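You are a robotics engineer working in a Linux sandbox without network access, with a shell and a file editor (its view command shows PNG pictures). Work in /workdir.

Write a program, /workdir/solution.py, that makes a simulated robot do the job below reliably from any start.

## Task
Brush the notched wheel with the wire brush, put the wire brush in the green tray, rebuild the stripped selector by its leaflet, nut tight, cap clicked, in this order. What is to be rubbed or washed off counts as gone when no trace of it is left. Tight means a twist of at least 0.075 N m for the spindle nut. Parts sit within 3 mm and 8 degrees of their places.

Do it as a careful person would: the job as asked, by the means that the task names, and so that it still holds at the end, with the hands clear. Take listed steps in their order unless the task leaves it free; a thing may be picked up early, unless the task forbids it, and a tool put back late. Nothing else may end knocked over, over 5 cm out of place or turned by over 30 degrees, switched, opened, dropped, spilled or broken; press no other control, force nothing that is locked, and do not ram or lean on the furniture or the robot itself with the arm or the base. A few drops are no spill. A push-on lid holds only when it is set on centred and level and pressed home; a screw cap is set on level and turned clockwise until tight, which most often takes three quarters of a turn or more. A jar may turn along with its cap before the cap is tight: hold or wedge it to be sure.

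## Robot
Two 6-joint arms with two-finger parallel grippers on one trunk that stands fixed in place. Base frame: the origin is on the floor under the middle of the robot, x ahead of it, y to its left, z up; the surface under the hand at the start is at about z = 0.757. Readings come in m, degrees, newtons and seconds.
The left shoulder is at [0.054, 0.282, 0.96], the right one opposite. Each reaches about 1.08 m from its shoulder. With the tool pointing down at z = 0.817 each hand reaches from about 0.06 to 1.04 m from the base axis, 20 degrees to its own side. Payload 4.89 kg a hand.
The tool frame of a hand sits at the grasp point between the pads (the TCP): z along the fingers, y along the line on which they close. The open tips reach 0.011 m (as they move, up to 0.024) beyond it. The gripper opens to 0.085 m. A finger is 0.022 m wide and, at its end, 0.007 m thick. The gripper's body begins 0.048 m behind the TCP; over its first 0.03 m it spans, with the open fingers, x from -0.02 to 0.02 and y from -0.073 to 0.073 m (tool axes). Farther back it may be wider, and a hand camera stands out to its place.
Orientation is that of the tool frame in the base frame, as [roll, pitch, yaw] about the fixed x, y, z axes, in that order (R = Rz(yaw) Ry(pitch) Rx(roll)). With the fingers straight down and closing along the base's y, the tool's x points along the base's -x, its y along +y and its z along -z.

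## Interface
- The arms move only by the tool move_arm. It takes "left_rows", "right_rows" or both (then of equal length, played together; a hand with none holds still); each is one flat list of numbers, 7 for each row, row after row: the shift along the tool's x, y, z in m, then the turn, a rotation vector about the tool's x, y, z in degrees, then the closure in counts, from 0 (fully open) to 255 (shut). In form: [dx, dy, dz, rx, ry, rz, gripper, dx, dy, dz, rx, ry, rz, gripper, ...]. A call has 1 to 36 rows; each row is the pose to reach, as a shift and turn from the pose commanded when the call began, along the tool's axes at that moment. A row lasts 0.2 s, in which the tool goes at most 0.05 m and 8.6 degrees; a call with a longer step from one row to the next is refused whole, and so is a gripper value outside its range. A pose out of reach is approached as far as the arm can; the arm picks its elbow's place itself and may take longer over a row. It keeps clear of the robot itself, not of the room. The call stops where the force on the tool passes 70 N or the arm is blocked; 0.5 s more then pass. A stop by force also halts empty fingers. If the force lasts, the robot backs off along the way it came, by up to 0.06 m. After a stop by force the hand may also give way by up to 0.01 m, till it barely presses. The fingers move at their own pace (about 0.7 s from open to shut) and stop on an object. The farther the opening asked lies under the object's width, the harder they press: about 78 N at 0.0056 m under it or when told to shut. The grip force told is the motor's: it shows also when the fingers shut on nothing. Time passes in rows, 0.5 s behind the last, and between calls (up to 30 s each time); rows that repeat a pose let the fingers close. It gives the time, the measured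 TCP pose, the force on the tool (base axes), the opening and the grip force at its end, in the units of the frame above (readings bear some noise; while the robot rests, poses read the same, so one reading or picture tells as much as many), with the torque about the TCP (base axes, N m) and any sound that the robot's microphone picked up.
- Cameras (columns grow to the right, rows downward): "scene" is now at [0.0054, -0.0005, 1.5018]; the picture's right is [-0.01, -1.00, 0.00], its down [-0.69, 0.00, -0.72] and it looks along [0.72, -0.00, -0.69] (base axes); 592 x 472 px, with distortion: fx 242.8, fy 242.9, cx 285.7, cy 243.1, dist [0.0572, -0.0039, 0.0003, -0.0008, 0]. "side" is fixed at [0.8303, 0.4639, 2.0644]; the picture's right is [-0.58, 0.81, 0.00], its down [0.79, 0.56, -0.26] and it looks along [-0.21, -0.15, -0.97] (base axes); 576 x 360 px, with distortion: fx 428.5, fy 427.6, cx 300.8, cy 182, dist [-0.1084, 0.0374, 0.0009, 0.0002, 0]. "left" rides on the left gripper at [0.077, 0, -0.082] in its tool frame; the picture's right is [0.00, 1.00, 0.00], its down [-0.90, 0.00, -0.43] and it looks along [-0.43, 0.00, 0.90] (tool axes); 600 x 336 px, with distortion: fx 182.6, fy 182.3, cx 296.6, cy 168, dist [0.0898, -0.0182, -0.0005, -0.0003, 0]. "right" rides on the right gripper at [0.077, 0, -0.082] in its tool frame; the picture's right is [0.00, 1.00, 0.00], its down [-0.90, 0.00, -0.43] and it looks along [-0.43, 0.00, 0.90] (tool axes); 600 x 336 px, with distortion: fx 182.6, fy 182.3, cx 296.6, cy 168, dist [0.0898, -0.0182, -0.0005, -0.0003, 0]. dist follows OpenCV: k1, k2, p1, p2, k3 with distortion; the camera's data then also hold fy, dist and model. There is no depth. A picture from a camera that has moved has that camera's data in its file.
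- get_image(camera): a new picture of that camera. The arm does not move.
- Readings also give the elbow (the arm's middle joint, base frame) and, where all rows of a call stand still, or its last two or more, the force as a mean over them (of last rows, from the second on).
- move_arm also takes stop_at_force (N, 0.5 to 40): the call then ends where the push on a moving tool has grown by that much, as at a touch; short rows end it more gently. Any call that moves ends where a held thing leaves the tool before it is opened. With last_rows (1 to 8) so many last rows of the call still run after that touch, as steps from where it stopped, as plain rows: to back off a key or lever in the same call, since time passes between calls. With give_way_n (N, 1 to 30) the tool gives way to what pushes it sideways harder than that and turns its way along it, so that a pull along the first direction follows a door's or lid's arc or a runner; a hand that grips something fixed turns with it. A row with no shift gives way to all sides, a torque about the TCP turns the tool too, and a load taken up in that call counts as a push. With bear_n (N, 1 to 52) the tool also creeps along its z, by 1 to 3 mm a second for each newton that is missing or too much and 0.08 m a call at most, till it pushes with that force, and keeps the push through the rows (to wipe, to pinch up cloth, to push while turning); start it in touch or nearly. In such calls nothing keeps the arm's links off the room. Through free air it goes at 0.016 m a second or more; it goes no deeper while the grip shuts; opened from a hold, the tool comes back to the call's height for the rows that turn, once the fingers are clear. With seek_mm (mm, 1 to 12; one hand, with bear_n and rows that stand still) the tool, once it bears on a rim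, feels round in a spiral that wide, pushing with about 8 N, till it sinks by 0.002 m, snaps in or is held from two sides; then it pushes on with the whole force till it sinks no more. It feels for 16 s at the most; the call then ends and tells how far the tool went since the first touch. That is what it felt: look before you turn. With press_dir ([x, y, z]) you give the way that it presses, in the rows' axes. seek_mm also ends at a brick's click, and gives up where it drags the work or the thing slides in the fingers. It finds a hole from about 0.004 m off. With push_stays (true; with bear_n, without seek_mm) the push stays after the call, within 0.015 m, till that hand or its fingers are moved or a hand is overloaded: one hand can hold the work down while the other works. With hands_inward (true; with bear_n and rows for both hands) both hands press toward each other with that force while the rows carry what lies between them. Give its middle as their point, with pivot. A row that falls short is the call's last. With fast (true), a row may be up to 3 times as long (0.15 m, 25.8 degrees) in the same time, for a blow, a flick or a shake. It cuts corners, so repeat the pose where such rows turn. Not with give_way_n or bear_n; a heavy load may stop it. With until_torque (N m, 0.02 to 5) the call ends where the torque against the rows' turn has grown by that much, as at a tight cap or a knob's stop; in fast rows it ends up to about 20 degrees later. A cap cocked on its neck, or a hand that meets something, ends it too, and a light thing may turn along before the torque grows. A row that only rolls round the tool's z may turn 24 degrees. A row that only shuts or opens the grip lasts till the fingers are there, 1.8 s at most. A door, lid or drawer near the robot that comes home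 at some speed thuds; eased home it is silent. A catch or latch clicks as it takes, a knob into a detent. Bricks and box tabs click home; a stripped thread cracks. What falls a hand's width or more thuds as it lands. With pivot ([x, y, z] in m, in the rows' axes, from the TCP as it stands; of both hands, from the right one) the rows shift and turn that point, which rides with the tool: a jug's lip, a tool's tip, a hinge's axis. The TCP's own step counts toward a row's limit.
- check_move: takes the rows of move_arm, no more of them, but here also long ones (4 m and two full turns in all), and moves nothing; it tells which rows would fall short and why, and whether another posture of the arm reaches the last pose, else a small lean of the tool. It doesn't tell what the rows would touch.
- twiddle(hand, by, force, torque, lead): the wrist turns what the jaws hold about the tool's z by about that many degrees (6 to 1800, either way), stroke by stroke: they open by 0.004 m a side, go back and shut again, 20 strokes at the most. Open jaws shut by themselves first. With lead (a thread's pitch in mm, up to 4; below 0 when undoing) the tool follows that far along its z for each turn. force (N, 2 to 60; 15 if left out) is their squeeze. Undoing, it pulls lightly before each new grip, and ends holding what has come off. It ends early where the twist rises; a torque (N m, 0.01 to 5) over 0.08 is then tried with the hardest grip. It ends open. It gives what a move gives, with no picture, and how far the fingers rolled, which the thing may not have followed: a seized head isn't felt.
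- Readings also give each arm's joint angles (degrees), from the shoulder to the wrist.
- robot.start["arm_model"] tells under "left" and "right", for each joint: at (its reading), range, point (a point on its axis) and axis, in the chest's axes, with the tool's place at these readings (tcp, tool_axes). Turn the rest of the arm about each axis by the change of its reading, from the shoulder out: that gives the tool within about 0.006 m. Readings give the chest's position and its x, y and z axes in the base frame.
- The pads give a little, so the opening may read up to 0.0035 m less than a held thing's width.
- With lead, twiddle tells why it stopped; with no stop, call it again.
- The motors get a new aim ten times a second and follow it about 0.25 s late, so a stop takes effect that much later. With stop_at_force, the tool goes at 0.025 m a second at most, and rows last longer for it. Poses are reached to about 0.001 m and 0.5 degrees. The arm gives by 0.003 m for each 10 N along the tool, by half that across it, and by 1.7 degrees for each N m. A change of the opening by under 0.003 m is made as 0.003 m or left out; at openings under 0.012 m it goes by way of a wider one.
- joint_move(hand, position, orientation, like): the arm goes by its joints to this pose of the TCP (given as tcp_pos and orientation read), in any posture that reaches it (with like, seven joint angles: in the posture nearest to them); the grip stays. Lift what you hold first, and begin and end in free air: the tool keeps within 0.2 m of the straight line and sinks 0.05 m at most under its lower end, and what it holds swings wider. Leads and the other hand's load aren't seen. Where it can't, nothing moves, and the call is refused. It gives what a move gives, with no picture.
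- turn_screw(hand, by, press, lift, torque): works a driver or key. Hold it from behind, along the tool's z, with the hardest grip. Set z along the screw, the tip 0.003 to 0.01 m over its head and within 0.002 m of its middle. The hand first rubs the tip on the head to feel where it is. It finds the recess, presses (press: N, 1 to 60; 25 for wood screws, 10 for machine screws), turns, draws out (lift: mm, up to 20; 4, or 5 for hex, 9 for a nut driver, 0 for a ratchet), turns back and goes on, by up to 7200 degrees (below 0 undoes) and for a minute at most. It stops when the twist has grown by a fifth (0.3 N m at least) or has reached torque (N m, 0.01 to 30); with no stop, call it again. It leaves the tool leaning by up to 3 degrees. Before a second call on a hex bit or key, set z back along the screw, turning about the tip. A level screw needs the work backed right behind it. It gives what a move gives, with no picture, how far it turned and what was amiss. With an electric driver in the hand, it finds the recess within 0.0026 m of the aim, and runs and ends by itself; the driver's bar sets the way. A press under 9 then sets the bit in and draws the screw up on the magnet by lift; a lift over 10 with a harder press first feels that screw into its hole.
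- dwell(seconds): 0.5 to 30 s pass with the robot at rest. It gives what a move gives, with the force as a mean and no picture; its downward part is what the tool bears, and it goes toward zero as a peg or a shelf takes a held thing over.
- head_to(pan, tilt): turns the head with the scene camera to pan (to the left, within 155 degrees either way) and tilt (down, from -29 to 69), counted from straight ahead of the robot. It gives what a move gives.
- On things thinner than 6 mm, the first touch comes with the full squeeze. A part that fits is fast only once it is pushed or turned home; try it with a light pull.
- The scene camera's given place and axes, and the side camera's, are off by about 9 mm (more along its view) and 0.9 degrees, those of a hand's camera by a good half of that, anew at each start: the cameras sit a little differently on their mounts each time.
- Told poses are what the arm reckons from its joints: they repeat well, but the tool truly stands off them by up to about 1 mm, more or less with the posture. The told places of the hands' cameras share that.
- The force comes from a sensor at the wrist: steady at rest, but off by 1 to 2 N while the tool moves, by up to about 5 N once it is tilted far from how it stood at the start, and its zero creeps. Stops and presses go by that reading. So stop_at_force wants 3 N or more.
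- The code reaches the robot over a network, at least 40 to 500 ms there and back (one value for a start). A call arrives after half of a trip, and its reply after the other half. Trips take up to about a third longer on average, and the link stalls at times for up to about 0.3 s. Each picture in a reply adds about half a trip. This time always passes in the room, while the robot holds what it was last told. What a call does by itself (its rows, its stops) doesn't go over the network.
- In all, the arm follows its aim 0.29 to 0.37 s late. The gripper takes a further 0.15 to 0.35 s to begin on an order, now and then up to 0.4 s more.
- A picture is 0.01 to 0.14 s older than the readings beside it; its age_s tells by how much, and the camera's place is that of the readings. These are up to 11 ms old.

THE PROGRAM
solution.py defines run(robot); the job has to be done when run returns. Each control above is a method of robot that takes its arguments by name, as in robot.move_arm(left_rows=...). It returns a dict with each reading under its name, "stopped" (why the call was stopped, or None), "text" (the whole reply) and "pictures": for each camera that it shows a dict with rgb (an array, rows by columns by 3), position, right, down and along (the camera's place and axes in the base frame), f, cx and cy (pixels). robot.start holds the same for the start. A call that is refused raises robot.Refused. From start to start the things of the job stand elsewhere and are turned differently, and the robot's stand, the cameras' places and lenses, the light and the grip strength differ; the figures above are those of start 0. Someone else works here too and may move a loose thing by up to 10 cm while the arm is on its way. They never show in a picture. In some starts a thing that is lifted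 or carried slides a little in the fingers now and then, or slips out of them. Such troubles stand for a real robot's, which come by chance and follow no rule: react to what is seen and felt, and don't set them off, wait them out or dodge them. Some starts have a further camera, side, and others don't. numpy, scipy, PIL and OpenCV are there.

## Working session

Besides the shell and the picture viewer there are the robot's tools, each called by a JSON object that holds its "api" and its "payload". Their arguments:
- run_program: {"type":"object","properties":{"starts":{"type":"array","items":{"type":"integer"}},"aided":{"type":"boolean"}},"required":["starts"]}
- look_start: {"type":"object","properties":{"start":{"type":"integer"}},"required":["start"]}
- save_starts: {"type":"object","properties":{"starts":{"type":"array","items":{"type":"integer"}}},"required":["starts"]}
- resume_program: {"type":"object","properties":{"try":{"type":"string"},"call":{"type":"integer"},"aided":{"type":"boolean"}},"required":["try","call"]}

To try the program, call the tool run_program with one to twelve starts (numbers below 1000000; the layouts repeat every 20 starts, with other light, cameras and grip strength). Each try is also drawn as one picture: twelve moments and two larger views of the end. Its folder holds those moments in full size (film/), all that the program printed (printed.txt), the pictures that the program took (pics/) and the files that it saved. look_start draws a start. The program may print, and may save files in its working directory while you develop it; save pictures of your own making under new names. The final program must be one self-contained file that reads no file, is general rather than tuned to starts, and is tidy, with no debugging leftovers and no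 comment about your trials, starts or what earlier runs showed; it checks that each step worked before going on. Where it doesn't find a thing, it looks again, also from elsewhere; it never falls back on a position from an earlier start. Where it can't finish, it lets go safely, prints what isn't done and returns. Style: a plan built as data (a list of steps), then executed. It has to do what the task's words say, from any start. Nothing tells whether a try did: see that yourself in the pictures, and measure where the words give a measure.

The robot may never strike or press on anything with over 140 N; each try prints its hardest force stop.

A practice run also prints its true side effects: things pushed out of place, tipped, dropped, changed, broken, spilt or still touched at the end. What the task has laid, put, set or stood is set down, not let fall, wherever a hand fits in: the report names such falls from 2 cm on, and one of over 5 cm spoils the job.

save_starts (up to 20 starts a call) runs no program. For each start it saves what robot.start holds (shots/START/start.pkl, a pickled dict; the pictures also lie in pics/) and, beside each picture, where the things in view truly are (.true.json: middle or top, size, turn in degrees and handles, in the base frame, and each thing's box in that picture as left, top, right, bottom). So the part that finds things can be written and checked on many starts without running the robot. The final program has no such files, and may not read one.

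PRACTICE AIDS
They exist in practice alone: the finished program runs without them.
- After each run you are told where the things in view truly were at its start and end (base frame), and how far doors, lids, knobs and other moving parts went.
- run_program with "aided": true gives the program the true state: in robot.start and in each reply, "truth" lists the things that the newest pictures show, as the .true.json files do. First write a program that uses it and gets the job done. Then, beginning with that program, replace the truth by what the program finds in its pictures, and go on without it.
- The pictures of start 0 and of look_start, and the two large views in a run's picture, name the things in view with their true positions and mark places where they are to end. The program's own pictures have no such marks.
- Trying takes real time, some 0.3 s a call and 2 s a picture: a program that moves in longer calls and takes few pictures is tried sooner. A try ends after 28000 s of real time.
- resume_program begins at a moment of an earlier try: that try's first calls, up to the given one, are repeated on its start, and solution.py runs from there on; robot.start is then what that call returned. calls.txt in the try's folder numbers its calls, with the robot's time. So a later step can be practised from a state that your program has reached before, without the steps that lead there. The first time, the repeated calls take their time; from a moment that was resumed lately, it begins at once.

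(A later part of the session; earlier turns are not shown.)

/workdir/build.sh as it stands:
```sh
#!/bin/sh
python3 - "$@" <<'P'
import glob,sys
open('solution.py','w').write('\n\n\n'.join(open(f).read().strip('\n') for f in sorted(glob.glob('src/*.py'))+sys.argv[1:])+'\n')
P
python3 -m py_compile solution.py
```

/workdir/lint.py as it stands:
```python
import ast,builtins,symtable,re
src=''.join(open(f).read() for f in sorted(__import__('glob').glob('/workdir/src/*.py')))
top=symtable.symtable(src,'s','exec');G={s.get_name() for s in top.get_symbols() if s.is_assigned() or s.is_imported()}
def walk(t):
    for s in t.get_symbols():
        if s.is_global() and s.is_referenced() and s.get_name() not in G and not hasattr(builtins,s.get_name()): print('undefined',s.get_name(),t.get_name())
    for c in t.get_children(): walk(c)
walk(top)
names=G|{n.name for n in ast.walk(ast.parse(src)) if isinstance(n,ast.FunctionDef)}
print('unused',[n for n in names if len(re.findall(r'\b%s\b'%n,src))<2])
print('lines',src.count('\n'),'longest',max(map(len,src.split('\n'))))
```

```bash
cd /workdir && cat src/55_survey.py src/60_handle.py
```

```text
# ---------------------------------------------------------------- looking round

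def sight_board(shop):
    """Find the parts board roughly, turning the head if it does not show at once."""
    robot = shop.robot
    views = [View(picture) for name, picture in robot.start["pictures"].items() if name != "side"]
    for pan, tilt in ((0, 50), (25, 45), (-25, 45), (0, 35)):
        pose = find_board(views, shop.bench + 9)
        if pose is not None:
            shop.board, shop.housing = Body(BOARD, pose, shop.scale), Body(HOUSING, pose, shop.scale)
            return
        for hand in shop.hands:
            hand.go(raised(hand.aim, shop.bench + 390 - hand.aim[2, 3]))
            shop.park(hand)
        robot.head_to(pan=pan, tilt=tilt)
        views.append(View(robot.get_image(camera="scene")["pictures"]["scene"]))
    raise Trouble("the parts board is not in sight")


def measure_board(shop, views, growth=0):
    """Fit the board to the views, and its size too if it may grow; the housing goes with it."""
    board = shop.board.at(raised(shop.board.pose, shop.bench - shop.board.foot))
    board = refine(board, views, np.diag([10, 10, 0, 0, 0, 3, growth]), (14, 12, 9, 6, 4, 3, 2, 2))
    board.pose = raised(board.pose, shop.bench - board.foot)
    housing = board.pose @ inv(shop.board.pose) @ shop.housing.pose
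    shop.board, shop.scale = board, board.scale
    shop.move_selector(housing)


def calibrate_hand(shop, hand):
    for aside in (0, 100, -100):
        frame = shop.front @ turn(Z, -90) @ shift(aside - 40 * hand.side, 0, 9)
        found = calibrate(shop.sweep(frame, GRAIN_VIEWS, hand, OVER_LYING), frame[:3, 3] - 9 * Z)
        if found:
            hand.fix = found[0]
            return found[1]
    raise Trouble(f"the {hand.name} camera cannot be calibrated")


def sight_tray(shop, views):
    fit, pose = match_rectangles(views, (700, -100, shop.bench + 6), 750, range(-180, 0, 3),
                                 [(is_green, (-144, 144), (-38, 38), 1.0)])
    if fit > 0.85:
        views = best_views(views, pose[:3, 3], 100, 5)
        trays = [refine(Body(TRAY, pose @ shift(slide, 0, -6), shop.scale), views, np.diag([8, 8, 0, 0, 0, 3, 0]), (8, 6, 4, 3, 2, 2))
                 for slide in range(-24, 25, 8)]
        shop.tray = max(trays, key=lambda tray: rate(tray, views))
    return fit > 0.85


def map_bench(shop):
    """Find the board and the tray, map the clutter round them and calibrate the hand cameras."""
    sight_board(shop)
    for hand in shop.hands:
        hand.go(hand.within_reach(raised(hand.aim, shop.bench + 390 - hand.aim[2, 3])))
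    views = shop.sweep(shop.board.pose, HIGH_VIEWS)
    measure_board(shop, views, growth=3)
    shop.clutter = np.vstack([clutter_points([v for v in views if v.hand is hand], shop.bench + 60) for hand in shop.hands])
    shop.bench = np.mean([calibrate_hand(shop, hand) for hand in sorted(shop.hands, key=lambda h: abs(h.aim[1, 3]))])
    for view in views:
        view.correct(view.hand.fix)
    measure_board(shop, views, growth=3)
    if not sight_tray(shop, views):
        raise Trouble("the green tray is not in sight")


def take_stock(shop):
    """Find the brush and the selector's parts."""
    views = shop.sweep(shop.board.pose, LOW_VIEWS)
    measure_board(shop, views, growth=3)
    shop.housing = refine(shop.housing, best_views(views, shop.housing.middle, 70, 6), LEVEL)
    sight_tray(shop, views)
    shop.loose = [Body(SPINDLE, shop.board.frame(*SPINDLE_STAND), shop.scale)]
    cloud = clutter_points(views, shop.bench)
    clutter = np.vstack([shop.clutter, cloud[cloud[:, 2] > shop.bench + 15]])
    x, y, _ = shop.board.local(clutter).T
    neighbours = KDTree(clutter).query_ball_point(clutter, 15, return_length=True)
    shop.clutter = clutter[((np.abs(x - 10) > 350) | (y > 100)) & (neighbours > 9)]
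    explain_clutter(shop, shop.tray)
    spot_brush(shop, views, cloud)
    spot_parts(shop, views, level_grid(shop.board.pose, *PARTS_AREA, 0, 2))


def explain_clutter(shop, body):
    """Take a recognised thing out of the clutter, with the stray points just over it."""
    for over in (0, 25):
        outside = np.abs(body.local(shop.clutter - over * Z) - body.model.middle) - (body.model.high - body.model.middle)
        shop.clutter = shop.clutter[outside.max(1) > 14]


def note_found(shop, body):
    shop.loose.append(body)
    explain_clutter(shop, body)


def missing_parts(shop):
    missing = list(KIT)
    for body in (*shop.loose, *shop.fitted, shop.left.load, shop.right.load):
        if body and body.model in missing:
            missing.remove(body.model)
    return missing


def spot_brush(shop, views, cloud):
    """Look closely at the ridges in the cloud until one proves to be the brush."""
    ground, lines = shop.ground(), []
    in_reach = np.min([length(cloud - hand.base) for hand in shop.hands], axis=0) < 1110
    cloud = cloud[in_reach & (cloud[:, 2] > ground.height(cloud, 4) + 6) & (shop.board.local(cloud)[:, 0] > PARTS_AREA[0][0])]
    for line in find_ridges(cloud, shop.bench, 220 * shop.scale):
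        if all(length((line - other)[:3, 3]) > 60 for other in lines):
            lines.append(line)
    guesses = [search_along(BRUSH, shop.scale, line, best_views(views, line[:3, 3], 100, 3), ground) for line in lines[:4]]
    found = []
    for guess in ranked(guesses)[:3]:
        if guess.likeness > 0.5 * LIKELY and all(body.likeness < SURE for body in found):
            found.append(search_along(BRUSH, shop.scale, guess.line, shop.inspect(guess.feelers), ground))
    if any(body.likeness > LIKELY for body in found):
        note_found(shop, ranked(found)[0])


def unknown_lumps(shop, views, grid, least):
    hulls, clutter = [hull for body in shop.bodies() for hull in body.hulls], Relief(shop.bench, (), shop.clutter)
    lumps = find_lumps(views, shop.ground(), grid, hulls[1:], least)
    return [lump for lump in lumps if np.median(clutter.height(lump, 25)) < shop.bench + 45]


def identify(shop, lump):
    """The part that a lump looks most like from close by, or None."""
    parts = [part for part in missing_parts(shop) if len(lump) > 4 * (part.radius - 15)]
    if not parts:
        return None
    middle, ground = lump.mean(0), shop.ground()
    views = shop.inspect(0.7 * lump + 0.3 * middle + 6 * Z, floor=OVER_STANDING if SPINDLE in parts else OVER_LYING)
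    close = unknown_lumps(shop, views, level_grid(shift(*middle), (-80, 80), (-80, 80), 0, 2), 0.055)
    if not any(length(other[:, None] - lump).min() < 3 for other in close):
        return None
    found = search(dict.fromkeys([*parts, NUT, CAP, SPRING]), shop.scale, lump, views, ground)
    return next((levelled(body, views, ground) for body in found if not shop.overlaps(body)), None)


def spot_parts(shop, views, grid):
    """Look closely at whatever lies on the grid until no part is missing."""
    passed, doubtful = [], []
    while missing_parts(shop) and len(passed) < 9:
        lumps = [lump for lump in unknown_lumps(shop, views, grid, 0.035)
                 if all(length(lump.mean(0) - spot) > 12 for spot in passed)]
        if not lumps:
            break
        lump = min(lumps[:max(1, len(missing_parts(shop)) - 2 * len(passed) - 1)], key=lambda lump: lump[0, 1])
        body = identify(shop, lump)
        if body and body.likeness > SURE and body.model in missing_parts(shop):
            note_found(shop, body)
        else:
            passed.append(lump.mean(0))
            doubtful.append(body)
    for body in ranked(filter(None, doubtful)):
        if body.likeness > LIKELY and body.model in missing_parts(shop) and not shop.overlaps(body):
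            note_found(shop, body)


def bore_darkness(cap, views):
    """How much darker than its rim the middle of the cap's lower end is; below 0 for a closed end, 0 if unseen."""
    ratios = [np.median(view.colours(cap.world(np.c_[disc(4.8), np.zeros(32)]))[0])
              / (np.median(view.colours(cap.world(np.c_[disc(1.5), np.zeros(32)]))[0]) + 1)
              for view in views if angle(cap.middle - view.eye, cap.pose[:3, 2]) < 68]
    return np.median(ratios) - 1.2 if ratios else 0


def confirm(shop, body):
    """A fresh fit of a body that is believed to lie there, or None."""
    part, ground = body.model, shop.ground()
    views = shop.inspect(body.feelers, floor=OVER_STANDING if part is SPINDLE else OVER_LYING)
    best = on_own_merit(polish(settle(body, views, ground), views, ground), views, ground)
    if best.likeness < (SURE if body.score else 1.4 * SURE) or best.score < 0.8 * body.score:
        around = level_grid(shift(*body.middle), *[(-part.radius - 12, part.radius + 12)] * 2, 0, 6).reshape(-1, 3)
        found = ([search_along(part, shop.scale, body.line, views, ground)] if part is BRUSH
                 else search([part], shop.scale, around, views, ground))
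        best = ranked([best] + [other for other in found if not shop.overlaps(other, body)])[0]
    if part is CAP:
        best = max((best.at(best.pose @ scaled(way, best.scale)) for way in either_way_up(10)), key=lambda cap: bore_darkness(cap, views))
    return levelled(best, views, ground) if best.likeness > LIKELY else None


def locate(shop, part):
    """A loose part as it lies now, or None; if it is not where it was, search round that place and then all over."""
    place = shop.board.pose
    for extent in ("near", "board", "wide", None):
        for body in [body for body in shop.loose if body.model is part][::-1]:
            fresh = confirm(shop, body)
            shop.loose.remove(body)
            if fresh:
                note_found(shop, fresh)
                return fresh
            place = shop.board.frame(*shop.board.local(body.middle)[:2])
        if extent is None:
            return None
        frame, stations, area = {"near": (place, NEAR_VIEWS, NEAR_AREA), "board": (shop.board.pose, LOW_VIEWS, PARTS_AREA),
                                 "wide": (shop.board.frame(-40, -50, 20), LOW_VIEWS, WIDE_AREA)}[extent]
        views = shop.sweep(frame, stations)
        if stations is LOW_VIEWS:
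            measure_board(shop, views)
        if part is BRUSH:
            spot_brush(shop, views, clutter_points(views, shop.bench))
        else:
            spot_parts(shop, views, level_grid(frame, *area, 0, 2))


def is_still_there(body, view, blockers=()):
    seen = refine(body, [view], np.diag([3, 3, 0, 0, 0, 0, 0]), (2.5, 2, 1.5), blockers)
    return length(seen.middle - body.middle) < 2.3 + body.model.radius / 30 and rate(seen, [view], blockers) > 0.4 * body.score


# ---------------------------------------------------------------- taking and setting down

STAND_OFF = 25.0
STEEPEST = 62.0


class Hold(namedtuple("Hold", "cost hand body tool grip opening")):
    def tool_at(self, pose):
        """The tool's pose once the body is at this pose."""
        return pose @ inv(self.body.pose) @ self.tool


def cost_of(choice):
    return choice[0]


def points_down(tool):
    return tool[2, 2] < -np.cos(np.radians(STEEPEST))


def ways_to_hold(body, grips, hands, relief, seat=None, twins=None):
    """The holds that have room at the body (and reach its seat, if one is given), the best first."""
    def finger_room(twin, grip):
        width = grip.width * body.scale
        tools = [(cost, tool) for cost, tool in grip.eased(twin) if relief.lift(apply(tool, finger_points(round(width))), 0) < -0.2]
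        for (room, margin, extra), (cost, tool) in itertools.product(((4, 3, 0), (3, 1, 8), (1.5, 1, 20)), tools):
            if relief.lift(apply(tool, finger_points(round(width + 2 * room))), margin) < -0.2:
                yield cost + extra, tool, min(width + 2 * room, FULL_GAP), margin

    holds = []
    for twin, grip in itertools.product([body.at(body.pose @ scaled(t, body.scale)) for t in twins or body.model.twins], grips):
        if not points_down(twin.pose @ grip.attitude):
            continue
        for (cost, tool, opening, margin), hand in itertools.product(sorted(finger_room(twin, grip), key=cost_of)[:1], hands):
            later = [] if seat is None else [raised(grip.tool(twin.at(seat)), height) for height in (0, 70)]
            if hand.reaches(raised(tool, STAND_OFF), *later) and all(
                    hand.clearance(tool @ shift(0, 0, -back), opening, relief, margin) > 0.2 for back in (0, 8, STAND_OFF)):
                holds.append(Hold(cost + sum(map(hand.strain, [tool] + later[:1])), hand, twin, tool, grip, opening))
    return sorted(holds, key=cost_of)


def grips_from_above(body):
    """Rough grips across a body, however it lies."""
    for yaw, point in itertools.product(range(0, 360, 15), body.world([body.model.mass_centre, body.model.head])):
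        frame = shift(*point[:2], body.foot) @ turn(Z, yaw)
        x, y, z = apply(inv(frame), body.world(body.model.skin[::10])).T
        for ahead, share in itertools.product((0, -7.5, 7.5), (0.15, 0.6)):
            between = np.abs(x + ahead) < 12
            low, high = y[between].min(), y[between].max()
            middle = apply(frame, (0, (low + high) / 2, share * z[between].max()))
            if high - low < FULL_GAP - 7:
                cost = (high - low) + abs(ahead) / 2 + 30 * share
                grip = Grip(body.local(middle), 0, (high - low) / body.scale, 0, 0, ahead, cost, rough=True)
                grip.attitude[:3, :3] = (inv(body.pose) @ frame @ DOWN)[:3, :3]
                yield grip


def lies_free(shop, body, relief):
    return relief.height(body.feelers, 30).max() < shop.bench + 1


def free_places(shop, body, rests, relief):
    """The body on a free spot of the bench in front of the board, in each of these rests and turned all round."""
    for rest, spin in itertools.product(rests, spins(30)):
        turned = body.at(shop.front @ spin @ rest)
        for aside, back in itertools.product((0, 70, -70, 140, -140, 210, -210), (0, -35)):
            placed = body.at(shift(*apply(shop.front, (back, aside, 0)) - [*turned.middle[:2], turned.foot]) @ turned.pose)
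            if lies_free(shop, placed, relief) and apply(inv(shop.front), placed.feelers)[:, 0].min() > -80:
                yield placed
                break


def plan_move(holds, places, relief):
    """The best of these holds and places (given with their costs) for moving a body, or None."""
    pairs = [(hold, cost, placed.pose, hold.tool_at(placed.pose)) for hold in holds for cost, placed in places]
    pairs = [(hold.cost + cost + hold.hand.strain(tool), hold, pose, tool) for hold, cost, pose, tool in pairs if points_down(tool)]
    best = np.inf, None
    for cost, hold, pose, tool in sorted(pairs, key=cost_of):
        if cost >= best[0]:
            break
        drop = max(0.0, 0.5 - hold.hand.clearance(tool, hold.opening, relief, 1))
        if drop < 10:
            best = min(best, (cost + 4 * drop, (hold, pose)), key=cost_of)
    return best[1]


def plan_pass(shop, body, relief):
    """A hold, the other hand's grip and a pose in the air for handing a body over, or None."""
    plans, front = [], shop.front
    for giving, taking in body.model.passes:
        for hold in ways_to_hold(body, [giving], shop.hands, relief):
            giver, taker = hold.hand, shop.other(hold.hand)
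            a, b = giving.attitude[:3, 2], taking.attitude[:3, 2]
            attitude = np.eye(4)
            attitude[:3, :3] = Rotation.align_vectors([-Z, Y * giver.side], [unit(a + b), unit(b - a)])[0].as_matrix()
            for back, yaw in itertools.product((0, 50, 100), (0, 25, -25)):
                pose = front @ shift(back, 0, 130) @ turn(Z, yaw) @ attitude
                tools = hold.tool_at(pose), taking.tool(body.at(pose))
                if giver.is_clear(tools[0], relief, hold.opening) and taker.is_clear(tools[1], relief, 40):
                    plans.append((hold.cost + giver.strain(tools[0]) + taker.strain(tools[1]) + abs(yaw), hold, taking, pose))
    return min(plans, key=cost_of)[1:] if plans else None


def feel_for_flats(hold, thickest):
    """Grip the standing spindle from other sides until the pads lie on its flats."""
    for degrees in (-60, -30, 30, 60, 90):
        if hold.hand.gap > thickest:
            hold.hand.grip(hold.opening)
            hold.hand.go(hold.tool @ turn(Z, degrees))
            hold.hand.grip(0)


def close_on(hold):
    """Creep up to a body and grip it; tells whether the fingers got there and have it between them."""
    hand, width = hold.hand, hold.grip.width * hold.body.scale
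    hand.touch(hold.tool, force=6, step=4)
    if length((hand.pose - hold.tool)[:3, 3]) > 2:
        return False
    hand.grip(0)
    if hold.body.model is SPINDLE and not hold.grip.rough:
        feel_for_flats(hold, width + 0.7)
    return hand.gap > 3 and (hold.grip.rough or abs(hand.gap - width) < 2)


def pick(shop, body, hold):
    hand, tool, name = hold.hand, hold.tool, body.model.name
    shop.travel(hand, tool @ shift(0, 0, -STAND_OFF), hold.opening)
    if not is_still_there(body, hand.look()):
        raise Trouble(f"the {name} has been moved")
    if not close_on(hold):
        hand.balks.append(tool)
        hand.grip(hold.opening)
        hand.go(hand.aim @ shift(0, 0, -STAND_OFF), step=8)
        raise Trouble(f"the fingers missed the {name}")
    held = inv(tool) @ hold.body.pose
    held[:3, 3] += (inv(hand.pose) @ tool)[:3, 3] * [1, 0, 1]
    hand.load, hand.heard_snap = hold.body.at(held), False
    shop.loose.remove(body)
    hand.go(raised(hand.aim, STAND_OFF), step=5)


def let_go(hand):
    """Open the fingers a little and draw them back."""
    hand.load = None
    hand.grip(hand.gap + 7)
    hand.go(hand.aim @ shift(0, 0, -STAND_OFF), step=6)


def set_down(shop, hand, pose):
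    """Lower the load to this pose until it bears, and leave it there."""
    tool = hand.holding(pose)
    shop.travel(hand, raised(tool, 16))
    hand.touch(raised(tool, -4), step=1.5)
    shop.loose.append(Body(hand.load.model, pose, shop.scale))
    let_go(hand)


def pass_over(shop, giver, grip, pose):
    """Hand the load over at this pose; gives the hand that has it then."""
    taker = shop.other(giver)
    shop.travel(giver, giver.holding(pose))
    body = giver.held
    tool, width = grip.tool(body), grip.width * body.scale
    shop.travel(taker, taker.within_reach(tool @ shift(0, 0, -150)), width + 14)
    taker.go(tool @ shift(0, 0, -STAND_OFF))
    if not taker.touch(tool, force=6, step=4):
        taker.grip(0)
    if abs(taker.gap - width) > 3:
        taker.grip(width + 14)
        taker.go(tool @ shift(0, 0, -100), step=10)
        shop.park(taker)
        raise Trouble(f"the {body.model.name} could not be handed over")
    taker.load = body.at(inv(tool) @ body.pose)
    let_go(giver)
    giver.go(giver.within_reach(giver.aim @ shift(0, 0, -100)))
    shop.park(giver)
    return taker


def rearrange(shop, body, grips, hands, seat):
    """Move a body one stage nearer to being taken with one of the grips: upright, on its side or into the open."""
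    part, relief = body.model, shop.relief(without=body)
    free_hands = [hand for hand in shop.hands if not hand.load]
    holds = ways_to_hold(body, part.carries, free_hands, relief)
    places = list(free_places(shop, body, part.rests, relief))
    move = plan_move(holds, [(hold.cost + 5 * placed.middle[2], placed) for placed in places
                             for hold in ways_to_hold(placed, grips, hands, relief, seat)[:1]], relief)
    if not move and angle(body.pose[:3, 2], Z) > 115:
        move = plan_move(holds, [(0, placed) for placed in places], relief)
    if not move and len(free_hands) == 2:
        handover = plan_pass(shop, body, relief)
        if handover:
            hold, grip, pose = handover
            pick(shop, body, hold)
            return empty_hand(shop, pass_over(shop, hold.hand, grip, pose))
        holds = ways_to_hold(body, list(grips_from_above(body)), free_hands, relief, twins=UPRIGHT)
        as_it_lies = shift(*-body.pose[:3, 3]) @ body.pose
        move = plan_move(holds, [(0, placed) for placed in free_places(shop, body, [as_it_lies], relief)], relief)
    if not move:
        raise Trouble(f"no hand can get at the {part.name}")
    hold, pose = move
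    pick(shop, body, hold)
    return set_down(shop, hold.hand, pose)


def make_ready(shop, part, grips, hands, seat=None):
    """Find a part, and move or turn it over until one of these hands can take it with one of these grips."""
    for _ in range(5):
        body = locate(shop, part)
        if not body:
            raise Trouble(f"the {part.name} is not to be found")
        holds = ways_to_hold(body, grips, hands, shop.relief(without=body), seat)
        if holds:
            return body, holds[0]
        rearrange(shop, body, grips, hands, seat)
    raise Trouble(f"the {part.name} does not come to lie right")


def fetch(shop, part, grips, hands, seat=None):
    """Take a part; gives the hand that holds it."""
    body, hold = make_ready(shop, part, grips, hands, seat)
    pick(shop, body, hold)
    return hold.hand


def empty_hand(shop, hand):
    """After trouble: note where a lost load fell, or set a held one down on the bench."""
    if hand.lost_load:
        part = hand.load.model
        fallen = hand.held.line @ part.rests[0] @ shift(*-part.middle)
        shop.loose.append(shop.ground().rested(Body(part, fallen, shop.scale)))
        let_go(hand)
    elif hand.load:
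        relief, body = shop.relief(), hand.held
        for rest in (*body.model.rests, DOWN @ hand.load.pose):
            poses = [placed.pose for placed in free_places(shop, body, [rest], relief) if points_down(hand.holding(placed.pose))
                     and hand.clearance(hand.holding(placed.pose), hand.gap + 7, relief, 1) > -10]
            if poses:
                return set_down(shop, hand, min(poses, key=lambda pose: hand.strain(hand.holding(pose))))
        raise Trouble(f"there is no room for the {body.model.name}")
```

```bash
cd /workdir && cat src/70_brush.py
```

```text
# ---------------------------------------------------------------- brushing

WHEEL_GRIPS = [Grip((0, 0, 14.5), yaw, 22, cost=abs(yaw) / 4) for yaw in (-18, -33, -48)]
BRUSH_GRIPS = [Grip((60, 0, 22), yaw, 18, depth=10) for yaw in (0, 180)]
BRISTLES, STROKE = 70.0, 22.0


def over_tray(shop, hand):
    """The pose of the held brush on the tray's floor, turned the way that suits the hand."""
    poses = [shop.tray.frame(0, 0, 4) @ spin for spin in spins(180)]
    return min(poses, key=lambda pose: hand.strain(hand.holding(pose)))


def wait_over_tray(shop, hand):
    shop.travel(hand, hand.within_reach(hand.holding(raised(over_tray(shop, hand), 25))))


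def brushing_poses(shop, holder, brusher):
    """The wheel's pose for brushing, low over the bench, and the brush's pose on its rim."""
    relief, side = shop.relief(), holder.side
    bristles_ahead = turn(Z, 0 if brusher.load.pose[0, 0] < 0 else 180)
    for height, back, aside in itertools.product(range(50, 200, 15), (30, 60, 0, 90, -30), (0, 60, -60)):
        wheel = shop.front @ shift(back, aside, height) @ turn(X, -45 * side) @ turn(Z, 90 * side)
        rim = holder.load.at(wheel).frame(-38.5, 0, 5) @ turn(Z, -90 * side) @ turn(X, 90 * side)
        brush = rim @ bristles_ahead @ shift(-BRISTLES * shop.scale)
        strokes = [brush @ shift(way * STROKE) for way in (-1, 1)]
        if (all(holder.is_clear(holder.holding(wheel @ turn(Z, a)), relief, holder.gap) for a in NOTCHES[::2])
                and all(brusher.is_clear(brusher.holding(pose), relief, brusher.gap) for pose in strokes)
                and min(apply(pose, BRUSH.vertices)[:, 0].min() for pose in strokes) > 250):
            return wheel, brush
    raise Trouble("there is no room for brushing")


def dirty_notches(holder):
    """The notches of the held wheel whose rims look darker than the metal further in."""
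    view = holder.look()
    wheel = refine(holder.held, [view], in_plane(holder.pose, turning=3), (2.5, 2, 1.5))

    def lightness(degrees, radii):
        points = [turn(Z, degrees + d)[:3, :3] @ (-radius, 0, 10) for d in (-1, 0, 1) for radius in radii]
        return view.colours(wheel.world(points))[0].mean()

    return [notch for notch in NOTCHES
            if any(lightness(notch + d, (33.5, 34.5)) < 0.85 * lightness(notch + d, (28, 29)) for d in (-4, 4))]


def scrub(brusher, brush):
    """Rub the bristles to and fro over the rim with a steady push."""
    def tool(along, height):
        return brusher.holding(brush @ shift(along, 0, height))

    brusher.go(tool(0, 6))
    if not brusher.touch(tool(0, -10), step=1.5):
        brusher.go(tool(0, 15))
        raise Trouble("the bristles missed the wheel")
    for _ in range(2):
        height = (inv(brush) @ brusher.held.pose)[2, 3]
        brusher.play([tool(STROKE * np.sin(row * np.pi / 3), height) for row in range(1, 37)], bear_n=5)
        brusher.check_load()
    brusher.go(tool(0, 15))


def brush_wheel(shop):
    brusher = shop.nearer_hand(shop.tray.middle)
    holder = shop.other(brusher)
    make_ready(shop, WHEEL, WHEEL_GRIPS, [holder])
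    fetch(shop, BRUSH, BRUSH_GRIPS, [brusher])
    wait_over_tray(shop, brusher)
    fetch(shop, WHEEL, WHEEL_GRIPS, [holder])
    wheel, brush = brushing_poses(shop, holder, brusher)
    shop.travel(holder, holder.holding(wheel))
    ready = brusher.holding(brush @ shift(0, 0, 20))
    aside = shift(*170 * brusher.side * shop.front[:3, 1]) @ ready
    shop.travel(brusher, aside)
    notches = dirty_notches(holder) or NOTCHES
    try:
        for _ in range(4):
            check_hold(holder)
            brusher.go(ready)
            for notch in notches:
                holder.go(holder.holding(wheel @ turn(Z, -notch)))
                scrub(brusher, brush)
            brusher.go(ready, aside)
            holder.go(holder.holding(wheel))
            notches = dirty_notches(holder)
            if not notches:
                break
    finally:
        brusher.move(aside)
    if notches:
        raise Trouble("some crust is left on the wheel")


def put_wheel_aside(shop):
    loaded = {hand.load.model: hand for hand in shop.hands if hand.load}
    if BRUSH in loaded:
        wait_over_tray(shop, loaded[BRUSH])
    if WHEEL in loaded:
        empty_hand(shop, loaded[WHEEL])


def brush_is_stowed(shop):
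    brush = locate(shop, BRUSH)
    return brush and np.all(np.abs(shop.tray.local(brush.world(BRUSH.vertices))) < (148, 38, 42))


def stow_brush(shop):
    hand = next((hand for hand in shop.hands if hand.load), None)
    if not hand and brush_is_stowed(shop):
        return
    hand = hand or fetch(shop, BRUSH, BRUSH_GRIPS, [shop.nearer_hand(shop.tray.middle)])
    if not sight_tray(shop, shop.inspect(shop.tray.feelers, hand)):
        raise Trouble("the green tray is not in sight")
    check_hold(hand)
    set_down(shop, hand, over_tray(shop, hand))
    if not brush_is_stowed(shop):
        raise Trouble("the brush does not lie in the tray")
```

```bash
cd /workdir && ./build.sh && python3 lint.py; wc -l solution.py; awk 'length>120' solution.py | wc -l; awk 'length>120 {print FILENAME":"FNR": "$0}' src/*.py | sed 's/src\///'
```

```text
unused []
lines 2423 longest 138
2426 solution.py
34
20_model.py:52:                 rows += [(*p, *t, *n, *face, self.fillet, 1) for p, t, n in zip(core, unit(sides)[index], normals[index])]
20_model.py:176:         """The score against the least that a real thing earns; small, flat or long models match by chance more easily."""
20_model.py:178:         return self.score / (0.13 + 0.8 / np.sqrt(min(radius, 55)) + 0.08 * (radius > 100) - np.clip(height - 35, 0, 30) / 300)
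20_model.py:221:             keep[keep] = ~other.model.hides(other.local(world[keep] + unit(view.eye - world[keep])), other.local(view.eye))
20_model.py:266:         rows, offsets, trust, _ = (np.concatenate(c) for c in zip(*(edge_rows(body, v, reach, blockers) for v in views)))
27_kinds.py:116:     [Prism([(-123, 1), (-90, 4.5), (-60, 10.5), (-30, 16), (0, 20), (30, 17.7), (123, 17.5), (123, 27), (30, 27), (0, 26),
27_kinds.py:121:      for roll, width, depth, last, cost in ((0, 18, 9, 100, 0), (180, 18, 3, 0, 0), (15, 18.8, 9, 60, 25), (-15, 18.8, 9, 60, 25))
32_clutter.py:45:         beyond = np.where(view.sees(pixels), length(sample(cloud, pixels / 2, cv2.INTER_NEAREST) - view.eye) / distance, 0)
34_search.py:23:         return tuple(np.clip(points[..., i] - self.CORNER[i] + 0.5, 0, self.SHAPE[i] - 1).astype(np.int32) for i in (0, 1))
34_search.py:119:     heads = ((squares[square] + lifts[square, lie, None] * Z)[:, None] + corners((-0.75, 0.75), (-0.75, 0.75), [0])).reshape(-1, 3)
34_search.py:168:                 weight[((np.abs((apart * across).sum(2)) < 1.5) & (length(apart) < 6) & (np.abs(normals @ across.T) > 0.94)).any(1)] = 0
34_search.py:176:     blockers = [body for body in relief.bodies if body.model.hides(body.local(guess.feelers + Z), body.local(views[0].eye)).any()]
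34_search.py:201:     guesses = [ranked(guess for spot in spots for guess in guess_poses(part, scale, spot, views, relief)) for part in parts]
40_hand.py:108:         return wrist, knuckle, end, self.base + along * line + np.sqrt(UPPER_ARM ** 2 - along ** 2) * np.cross(line, normal)
40_hand.py:141:         troubles = sum(length((pose - balk)[:3, 3]) < 30 and length(rotvec(inv(balk) @ pose)) < 25 for balk in self.balks)
50_shop.py:139:             return max(pose, self.viewpoint(hand, place, yaw, lean + 20, relief), key=lambda p: share_in_sight(p, points))
50_shop.py:148:         rounds = [(yaw, [station(yaw, *view) for view in CLOSE_VIEWS]) for yaw in hand.bearing(middle) + np.arange(-135, 136, 45)]
55_survey.py:46:         trays = [refine(Body(TRAY, pose @ shift(slide, 0, -6), shop.scale), views, np.diag([8, 8, 0, 0, 0, 3, 0]), (8, 6, 4, 3, 2, 2))
55_survey.py:59:     shop.clutter = np.vstack([clutter_points([v for v in views if v.hand is hand], shop.bench + 60) for hand in shop.hands])
55_survey.py:88:         outside = np.abs(body.local(shop.clutter - over * Z) - body.model.middle) - (body.model.high - body.model.middle)
55_survey.py:109:     cloud = cloud[in_reach & (cloud[:, 2] > ground.height(cloud, 4) + 6) & (shop.board.local(cloud)[:, 0] > PARTS_AREA[0][0])]
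55_survey.py:113:     guesses = [search_along(BRUSH, shop.scale, line, best_views(views, line[:3, 3], 100, 3), ground) for line in lines[:4]]
55_survey.py:181:         best = max((best.at(best.pose @ scaled(way, best.scale)) for way in either_way_up(10)), key=lambda cap: bore_darkness(cap, views))
55_survey.py:198:         frame, stations, area = {"near": (place, NEAR_VIEWS, NEAR_AREA), "board": (shop.board.pose, LOW_VIEWS, PARTS_AREA),
55_survey.py:211:     return length(seen.middle - body.middle) < 2.3 + body.model.radius / 30 and rate(seen, [view], blockers) > 0.4 * body.score
60_handle.py:26:         tools = [(cost, tool) for cost, tool in grip.eased(twin) if relief.lift(apply(tool, finger_points(round(width))), 0) < -0.2]
60_handle.py:32:     for twin, grip in itertools.product([body.at(body.pose @ scaled(t, body.scale)) for t in twins or body.model.twins], grips):
60_handle.py:35:         for (cost, tool, opening, margin), hand in itertools.product(sorted(finger_room(twin, grip), key=cost_of)[:1], hands):
60_handle.py:38:                     hand.clearance(tool @ shift(0, 0, -back), opening, relief, margin) > 0.2 for back in (0, 8, STAND_OFF)):
60_handle.py:68:             placed = body.at(shift(*apply(shop.front, (back, aside, 0)) - [*turned.middle[:2], turned.foot]) @ turned.pose)
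60_handle.py:77:     pairs = [(hold.cost + cost + hold.hand.strain(tool), hold, pose, tool) for hold, cost, pose, tool in pairs if points_down(tool)]
60_handle.py:101:                     plans.append((hold.cost + giver.strain(tools[0]) + taker.strain(tools[1]) + abs(yaw), hold, taking, pose))
60_handle.py:237:             poses = [placed.pose for placed in free_places(shop, body, [rest], relief) if points_down(hand.holding(placed.pose))
80_fit.py:203:     is_there = any(body.model is part and length((body.pose - shop.housing.pose @ seat)[:3, 3]) < 1 for body in shop.fitted)
```

```bash
cd /workdir && cat src/34_search.py; sed -n 108,128p src/27_kinds.py; sed -n 38,50p src/32_clutter.py
```

```text
# ---------------------------------------------------------------- searching for parts

# Levels of a body's likeness.
SURE, LIKELY = 1.0, 0.74


class Relief:
    """The height of everything on the bench, in cells of 1 mm."""

    CORNER, SHAPE = np.array([150, -1000]), (1100, 1900)

    def __init__(self, floor, bodies=(), clutter=()):
        self.z = np.full(self.SHAPE, floor, np.float32)
        self.bodies, self.layers = bodies, {}
        if len(clutter):
            self.add(clutter)
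            self.z = cv2.dilate(self.z, np.ones((9, 9)))
        for body in bodies:
            self.add(body.world(body.model.skin))
        self.z = cv2.morphologyEx(self.z, cv2.MORPH_CLOSE, np.ones((3, 3)))

    def cells(self, points):
        return tuple(np.clip(points[..., i] - self.CORNER[i] + 0.5, 0, self.SHAPE[i] - 1).astype(np.int32) for i in (0, 1))

    def add(self, points):
        np.maximum.at(self.z, self.cells(points), points[:, 2].astype(np.float32))

    def height(self, points, margin=0):
        """The height under the points, with every thing widened by margin (or slimmed, below 0)."""
        if margin not in self.layers:
            self.layers[margin] = (cv2.dilate if margin > 0 else cv2.erode)(self.z, np.ones((2 * abs(margin) + 1,) * 2))
        return self.layers[margin][self.cells(points)]

    def lift(self, points, margin=-1):
        """How far each set of points has to rise to rest on what lies under it."""
        return (self.height(points, margin) - points[..., 2]).max(-1)

    def rested(self, body):
        return body.at(raised(body.pose, self.lift(body.feelers)))


def best_views(views, point, radius, count):
    merit = [view.shows(point, radius) ** 2 / length(view.eye - point) for view in views]
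    return [views[i] for i in np.argsort(merit)[::-1][:count] if merit[i] > 0.4 * max(merit)]


def uncovered(view, prisms):
    """The pixels that show neither the fingers nor these prisms (given by their vertices)."""
    free = view.free.copy()
    for vertices in prisms:
        if ((vertices - view.eye) @ view.pose[:3, 2]).min() > 20:
            cv2.fillConvexPoly(free, cv2.convexHull(np.round(view.project(vertices)).astype(np.int32)), 0)
    return cv2.erode(free, np.ones((7, 7)))


def disagreement(views, relief, grid, prisms):
    """How much the views differ on the ground at the grid's points: they do where something lies there."""
    details, weights = [], []
    upper = grid[..., 2] > grid[..., 2].min() + 4
    for view in views:
        pixels, rays = view.project(grid), view.eye - grid
        seen = (sample(uncovered(view, prisms), pixels, cv2.INTER_NEAREST) > 0) & (length(rays) < 360)
        for rise in (1, 3, 6):
            seen &= relief.height(grid + rays * rise / rays[..., 2:]) < grid[..., 2] + rise
        logs, detail = np.log(sample(view.rgb, pixels) + 20), 0
        for level in (upper, ~upper):
            mask = (seen & level).astype(np.float32)[..., None]
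            fine, coarse = (blur(logs * mask, sigma) / (blur(mask, sigma)[..., None] + 1e-6) for sigma in (0.9, 6))
            detail += (fine - coarse) * mask
        details.append(detail)
        weights.append(np.float32(seen * (200 / length(rays)) ** 4))
    shares = np.array(weights)[..., None] / (np.sum(weights, 0)[..., None] + 1e-3)
    common = (shares * details).sum(0)
    contrast = cv2.morphologyEx(common, cv2.MORPH_GRADIENT, np.ones((3, 3))).mean(-1)
    return np.sqrt((shares * (details - common) ** 2).sum(0).mean(-1)) - 0.12 * contrast


def find_lumps(views, relief, grid, prisms, least):
    """Sets of ground points (of a 2 mm grid) on which unknown things lie, the plainest first."""
    grid = np.dstack([grid[..., :2], relief.height(grid)])
    merit = ndimage.median_filter(disagreement(views, relief, grid, prisms), 7)
    lumps = []
    while merit.max() > least and len(lumps) < 25:
        peak = np.unravel_index(merit.argmax(), merit.shape)
        labels = ndimage.label((merit > 0.025 + 0.05 * merit[peak]) & (length(grid - grid[peak]) < 80))[0]
        lump = labels == labels[peak]
        lumps.append(grid[lump])
        merit[ndimage.binary_dilation(lump, iterations=3)] = 0
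    return [lump for lump in lumps if len(lump) > 10]


def find_ridges(cloud, bench, span):
    """Poses of long, narrow and low things in a cloud of points, the plainest first."""
    step, centre, reach = 3.0, np.array([750, 0, bench]), 600
    cloud = cloud[length(cloud - centre) < reach - step] - centre
    heights = np.zeros((int(2 * reach / step),) * 2, np.float32)
    np.maximum.at(heights, tuple(((cloud[:, 1::-1] + reach) / step + 0.5).astype(int).T), cloud[:, 2])
    ridges = []
    for yaw in range(0, 180, 3):
        grid = level_grid(turn(Z, yaw), (-reach, reach), (-reach, reach), 0, step)
        turned = sample(heights, (grid[..., :2] + reach) / step, cv2.INTER_NEAREST)
        low, tall, taken = (cv2.blur(cells.astype(np.float32), (int(span / step), 5))
                            for cells in ((turned > 9) & (turned < 42), turned >= 42, turned > 12))
        fit = low - tall - sum(np.roll(taken, rows, 0) for rows in (-11, -7, 7, 11))
        cell = np.unravel_index(fit.argmax(), fit.shape)
        ridges.append((fit[cell], shift(*centre + grid[cell]) @ turn(Z, yaw)))
    return [pose for fit, pose in sorted(ridges, key=lambda entry: -entry[0]) if fit > 0.08]


def guess_poses(part, scale, spot, views, relief):
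    """Bodies of this part, with their heads within 4.5 mm of the spot, whose edges match the views best."""
    lies = part.lies[:, :3, :3]
    feelers = ((part.feelers - part.head) * scale @ lies.transpose(0, 2, 1)).astype(np.float32)
    squares = (spot + corners((-3, 0, 3), (-3, 0, 3), [0])).astype(np.float32)
    lifts = relief.lift(squares[:, None, None] + feelers)
    spot = np.r_[spot[:2], np.median(lifts)]
    centres = lifts + (lies @ (part.mass_centre - part.head))[:, 2] * scale
    square, lie = np.nonzero(centres < centres.min(1, keepdims=True) + 0.3 * part.radius + 2)
    heads = ((squares[square] + lifts[square, lie, None] * Z)[:, None] + corners((-0.75, 0.75), (-0.75, 0.75), [0])).reshape(-1, 3)
    lie = np.repeat(lie, 4)
    directions, all_points, all_tangents = part.aspects
    fit = np.zeros(len(lie))
    for view in views:
        aspect = (unit(view.eye - spot) @ lies @ directions.T).argmax(1)
        turned = lies.transpose(0, 2, 1).astype(np.float32)
        flatten = (view.project(spot + np.eye(3) * 0.5) - view.project(spot - np.eye(3) * 0.5)).astype(np.float32)
        offsets = (all_points[aspect] - part.head.astype(np.float32)) @ turned * np.float32(scale)
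        nearness = 1 / (1 + offsets @ np.float32(view.pose[:3, 2] / ((spot - view.eye) @ view.pose[:3, 2])))
        along = unit(all_tangents[aspect] @ (turned @ flatten))
        phase = -(along[..., 0] - 1j * along[..., 1]) ** 2
        pixels = (offsets @ flatten * nearness[..., None])[lie] + np.float32(view.project(heads) + 0.5)[:, None]
        index = pixels[..., 1].astype(np.int32) * view.free.shape[1] + pixels[..., 0].astype(np.int32)
        fit += (view.soft_edges.take(index, mode="clip") * phase[lie]).real.mean(1) / len(views)
        keep = np.argsort(-fit)[:len(fit) // 4 + 300]
        fit, heads, lie = fit[keep], heads[keep], lie[keep]
    bodies = []
    while len(bodies) < 4 and fit.max() > 0:
        best = fit.argmax()
        bodies.append(Body(part, shift(*heads[best]) @ part.lies[lie[best]] @ shift(*-part.head * scale), scale))
        bodies[-1].score = fit[best] * colour_share(bodies[-1], views)
        fit[(np.einsum("nij,ij->n", lies, lies[lie[best]]) > 2.6)[lie]] = 0
    return bodies


def colour_share(body, views):
    inside = body.world(body.model.skin[::len(body.model.skin) // 150])
    shares = [body.model.colour(view.tint(view.project(inside))).mean() for view in views]
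    return np.clip(0.2 + np.mean(shares) / 0.7, 0, 1)


def rate(body, views, blockers=(), known=()):
    """How well the body's edges show in the views, from 0 to 1.

    Long straight edges count for less, and those that it shares with known bodies not at all.
    """
    total, weights = 0, 5.0
    for view in views:
        _, pixels, normals, outline, _ = body.edges(view, blockers)
        if len(pixels):
            offsets, trust = find_edges(view, pixels, normals, 1.5)
            field = sample(view.edge_field, pixels + normals * offsets[:, None])
            along = field / (np.abs(field) + 1e-12) * (normals @ [1, -1j]) ** 2
            rarity = ((normals @ normals.T > 0.96).mean(1) + 0.03) ** -0.6
            weight = np.where(outline, 1, 0.6) * rarity / rarity.mean()
            for other in known:
                _, taken, across, _, _ = other.edges(view)
                apart = pixels[:, None] - taken
                weight[((np.abs((apart * across).sum(2)) < 1.5) & (length(apart) < 6) & (np.abs(normals @ across.T) > 0.94)).any(1)] = 0
            total += weight @ (trust * np.exp(-0.5 * (offsets / 0.6) ** 2) * along.real.clip(0) ** 4)
            weights += weight.sum()
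    return total / weights


def settle(guess, views, relief):
    """The guess fitted to the views (large things stay nearly level), and scored by its edges, colour and support."""
    blockers = [body for body in relief.bodies if body.model.hides(body.local(guess.feelers + Z), body.local(views[0].eye)).any()]
    freedom = np.diag([3, 3, 0.5, 0.7, 0.7, 5, 0] if guess.model.radius > 60 else [3, 3, 1, 5, 5, 10, 0])
    body = refine(guess, views, freedom, (2.5, 2, 2, 1.5, 1.5), blockers)
    afloat = max(abs(relief.lift(body.world(body.model.skin[::20]))) - 1.5, 0)
    shown = np.mean([view.sees(view.project(body.feelers)) for view in views])
    body.score = rate(body, views, blockers) * colour_share(body, views) * min(0.3 + shown, 1) / (1 + (afloat / 4) ** 2)
    return body


def polish(body, views, relief):
    """Try the poses that are easily mistaken for this one, for as long as they fit better."""
    best = ranked([body] + [settle(body.at(body.pose @ miss), views, relief) for miss in body.model.near_misses])[0]
    return polish(best, views, relief) if best.score > 1.05 * body.score else best


def on_own_merit(body, views, relief):
    """The body, scored without the edges that it borrows from the things round it."""
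    share = rate(body, views, known=relief.bodies) / (rate(body, views) + 1e-9)
    return Body(body.model, body.pose, body.scale, body.score * min(share, 1))


def search(parts, scale, ground, views, relief):
    """The bodies of these parts that fit best with their heads over these ground points, best first."""
    spots = np.unique(np.round(ground[:, :2] / 9), axis=0) * 9
    spots = np.c_[spots, np.zeros(len(spots))]
    guesses = [ranked(guess for spot in spots for guess in guess_poses(part, scale, spot, views, relief)) for part in parts]
    guesses = [guess for some in guesses for guess in some[:10 if some and some[0].model.radius > 18 else 4]]
    best = max((guess.likeness for guess in guesses), default=0)
    bodies = ranked(settle(guess, views, relief) for guess in guesses if guess.likeness > 0.55 * best)
    return ranked(on_own_merit(polish(body, views, relief), views, relief) for body in bodies[:3])


def best_shuffle(body, views, moves):
    """The body after that one of the moves (given along its line) which brings its outline onto the most edges."""
    moves, fits = body.line @ moves @ inv(body.line), np.zeros(len(moves))
    for view in views:
        world, _, normals, outline, _ = body.edges(view)
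        world, normals = world[outline][::2], normals[outline][::2]
        pixels = view.project(world @ moves[:, :3, :3].transpose(0, 2, 1) + moves[:, None, :3, 3])
        fits += (sample(view.soft_edges, pixels) @ (normals @ [1, -1j]) ** 2).real
    return body.at(moves[fits.argmax()] @ body.pose)


def search_along(part, scale, line, views, relief):
    """The body of a long part that fits best along the x axis of a level pose.

    It loses score if it fits nearly as well the other way round, as on any long thing.
    """
    bodies = []
    shuffles = np.array([shift(0, aside) @ turn(Z, yaw) for aside in range(-30, 31, 2) for yaw in range(-9, 10)])
    for way, lie in itertools.product(spins(180), part.lies):
        start = relief.rested(Body(part, line @ way @ lie @ shift(*-part.middle * scale), scale))
        guesses = [best_shuffle(start.at(start.frame(offset)), views, shuffles) for offset in range(-90, 91, 30)]
        guesses = [refine(guess, views, np.diag([5, 5, 0.5, 0.7, 0.7, 3, 0]), (4, 3, 2)) for guess in guesses]
        for guess in sorted(guesses, key=lambda guess: -rate(guess, views))[:2]:
            slides = (guess.at(guess.frame(slide)) for slide in range(-18, 19, 3))
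            bodies.append(settle(max(slides, key=lambda body: rate(body, views)), views, relief))
    best = ranked(bodies)[0]
    rival = max(body.score for body in bodies if body.pose[:3, 0] @ best.pose[:3, 0] < 0)
    return on_own_merit(Body(part, best.pose, scale, min(best.score, 3 * best.score - 2.5 * rival)), views, relief)


def ranked(bodies):
    return sorted(bodies, key=lambda body: -body.likeness)


def levelled(body, views, relief):
    """The body set flat on the ground, if the views show it nearly so."""
    axes = np.r_[body.pose[:3, :3].T, -body.pose[:3, :3].T]
    up = axes[axes[:, 2].argmax()]
    if angle(up, Z) > max(4.5, 90 / body.model.radius):
        return body
    flat = body.at(shift(*body.middle) @ turn(unit(np.cross(up, Z)), angle(up, Z)) @ shift(*-body.middle) @ body.pose)
    lift = relief.lift(flat.world(flat.model.skin)) + 0.5 * flat.model.cell
    if abs(lift) > 2.5:
        return body
    return body.at(refine(flat.at(raised(flat.pose, lift)), views, LEVEL, (2, 1.5, 1.5)).pose)

     Prism([(59.3, 38), (57.5, 46), (55, 48), (31, 62), (-31, 62), (-55, 48), (-57.5, 46), (-59.3, 38), (-55, 32.4),
            (-31, 22), (31, 22), (55, 32.4)], 16, 22.7, 1, [slab(-35.5, 35.5, 24, 53.3, 3)], FRONT),
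     Prism(slab(-14.2, 14.2, -31, -21), 10, 23.8, 0.3),
     Prism(np.r_[disc(35)[:17], [(-35, -15), (35, -15)]], 22, 56, edges=False),
     Prism(slab(-58, 58, -15, -10), 10, 48, edges=False)],
    is_steel, (0, 0, 50), turns(Z, range(-150, -29, 2)), [], spacing=2.0, cell=0.6)
BRUSH = Part(
    "wire brush",
    [Prism([(-123, 1), (-90, 4.5), (-60, 10.5), (-30, 16), (0, 20), (30, 17.7), (123, 17.5), (123, 27), (30, 27), (0, 26),
            (-30, 25.3), (-60, 24), (-90, 17.8), (-123, 11.5)], -8.7, 8.7, 2.5, pose=FRONT),
     Prism(slab(32, 114, -7.5, 7.5), 0, 22)],
    is_steel, (0, 0, 23), turns(X, (0, 86, -86)) + [turn(X, 180) @ turn(Y, 1.2)],
    [Grip((x, 0, 22), yaw, width, lean, depth, cost=cost + abs(x) / 4, roll=roll)
     for roll, width, depth, last, cost in ((0, 18, 9, 100, 0), (180, 18, 3, 0, 0), (15, 18.8, 9, 60, 25), (-15, 18.8, 9, 60, 25))
     for x in range(-40, last + 1, 20) for yaw in (0, 180) for lean in range(-45, 46, 15)],
    rests=turns(X, (0, 128, -128)),
    passes=[(Grip((-15, 0, 22), giving, 11.5, depth=6, roll=roll, rough=True), Grip((60, 0, 22), taking, 18, depth=9))
            for giving in (0, 180) for roll in (90, -90) for taking in (0, 180)],
    spacing=3.0, cell=0.6)
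WHEEL = Part(
    "notched wheel",
        others = sorted((v for v in views if length(v.eye - view.eye) > 40), key=lambda v: length(v.eye - view.eye))
        clouds.append(depth_points(view, others[:4]).astype(np.float32))
    points = np.vstack([cloud[cloud[..., 2] > bench + 6 + (length(cloud - view.eye) / 140) ** 2]
                        for view, cloud in zip(views, clouds)])
    agree, deny = 0, 0
    for view, cloud in zip(views, clouds):
        pixels, distance = view.project(points), length(points - view.eye)
        beyond = np.where(view.sees(pixels), length(sample(cloud, pixels / 2, cv2.INTER_NEAREST) - view.eye) / distance, 0)
        agree += np.abs(beyond - 1) < 0.025
        deny += beyond > 1.12
    return points[(agree >= 3) & (deny < agree - 1)]
```

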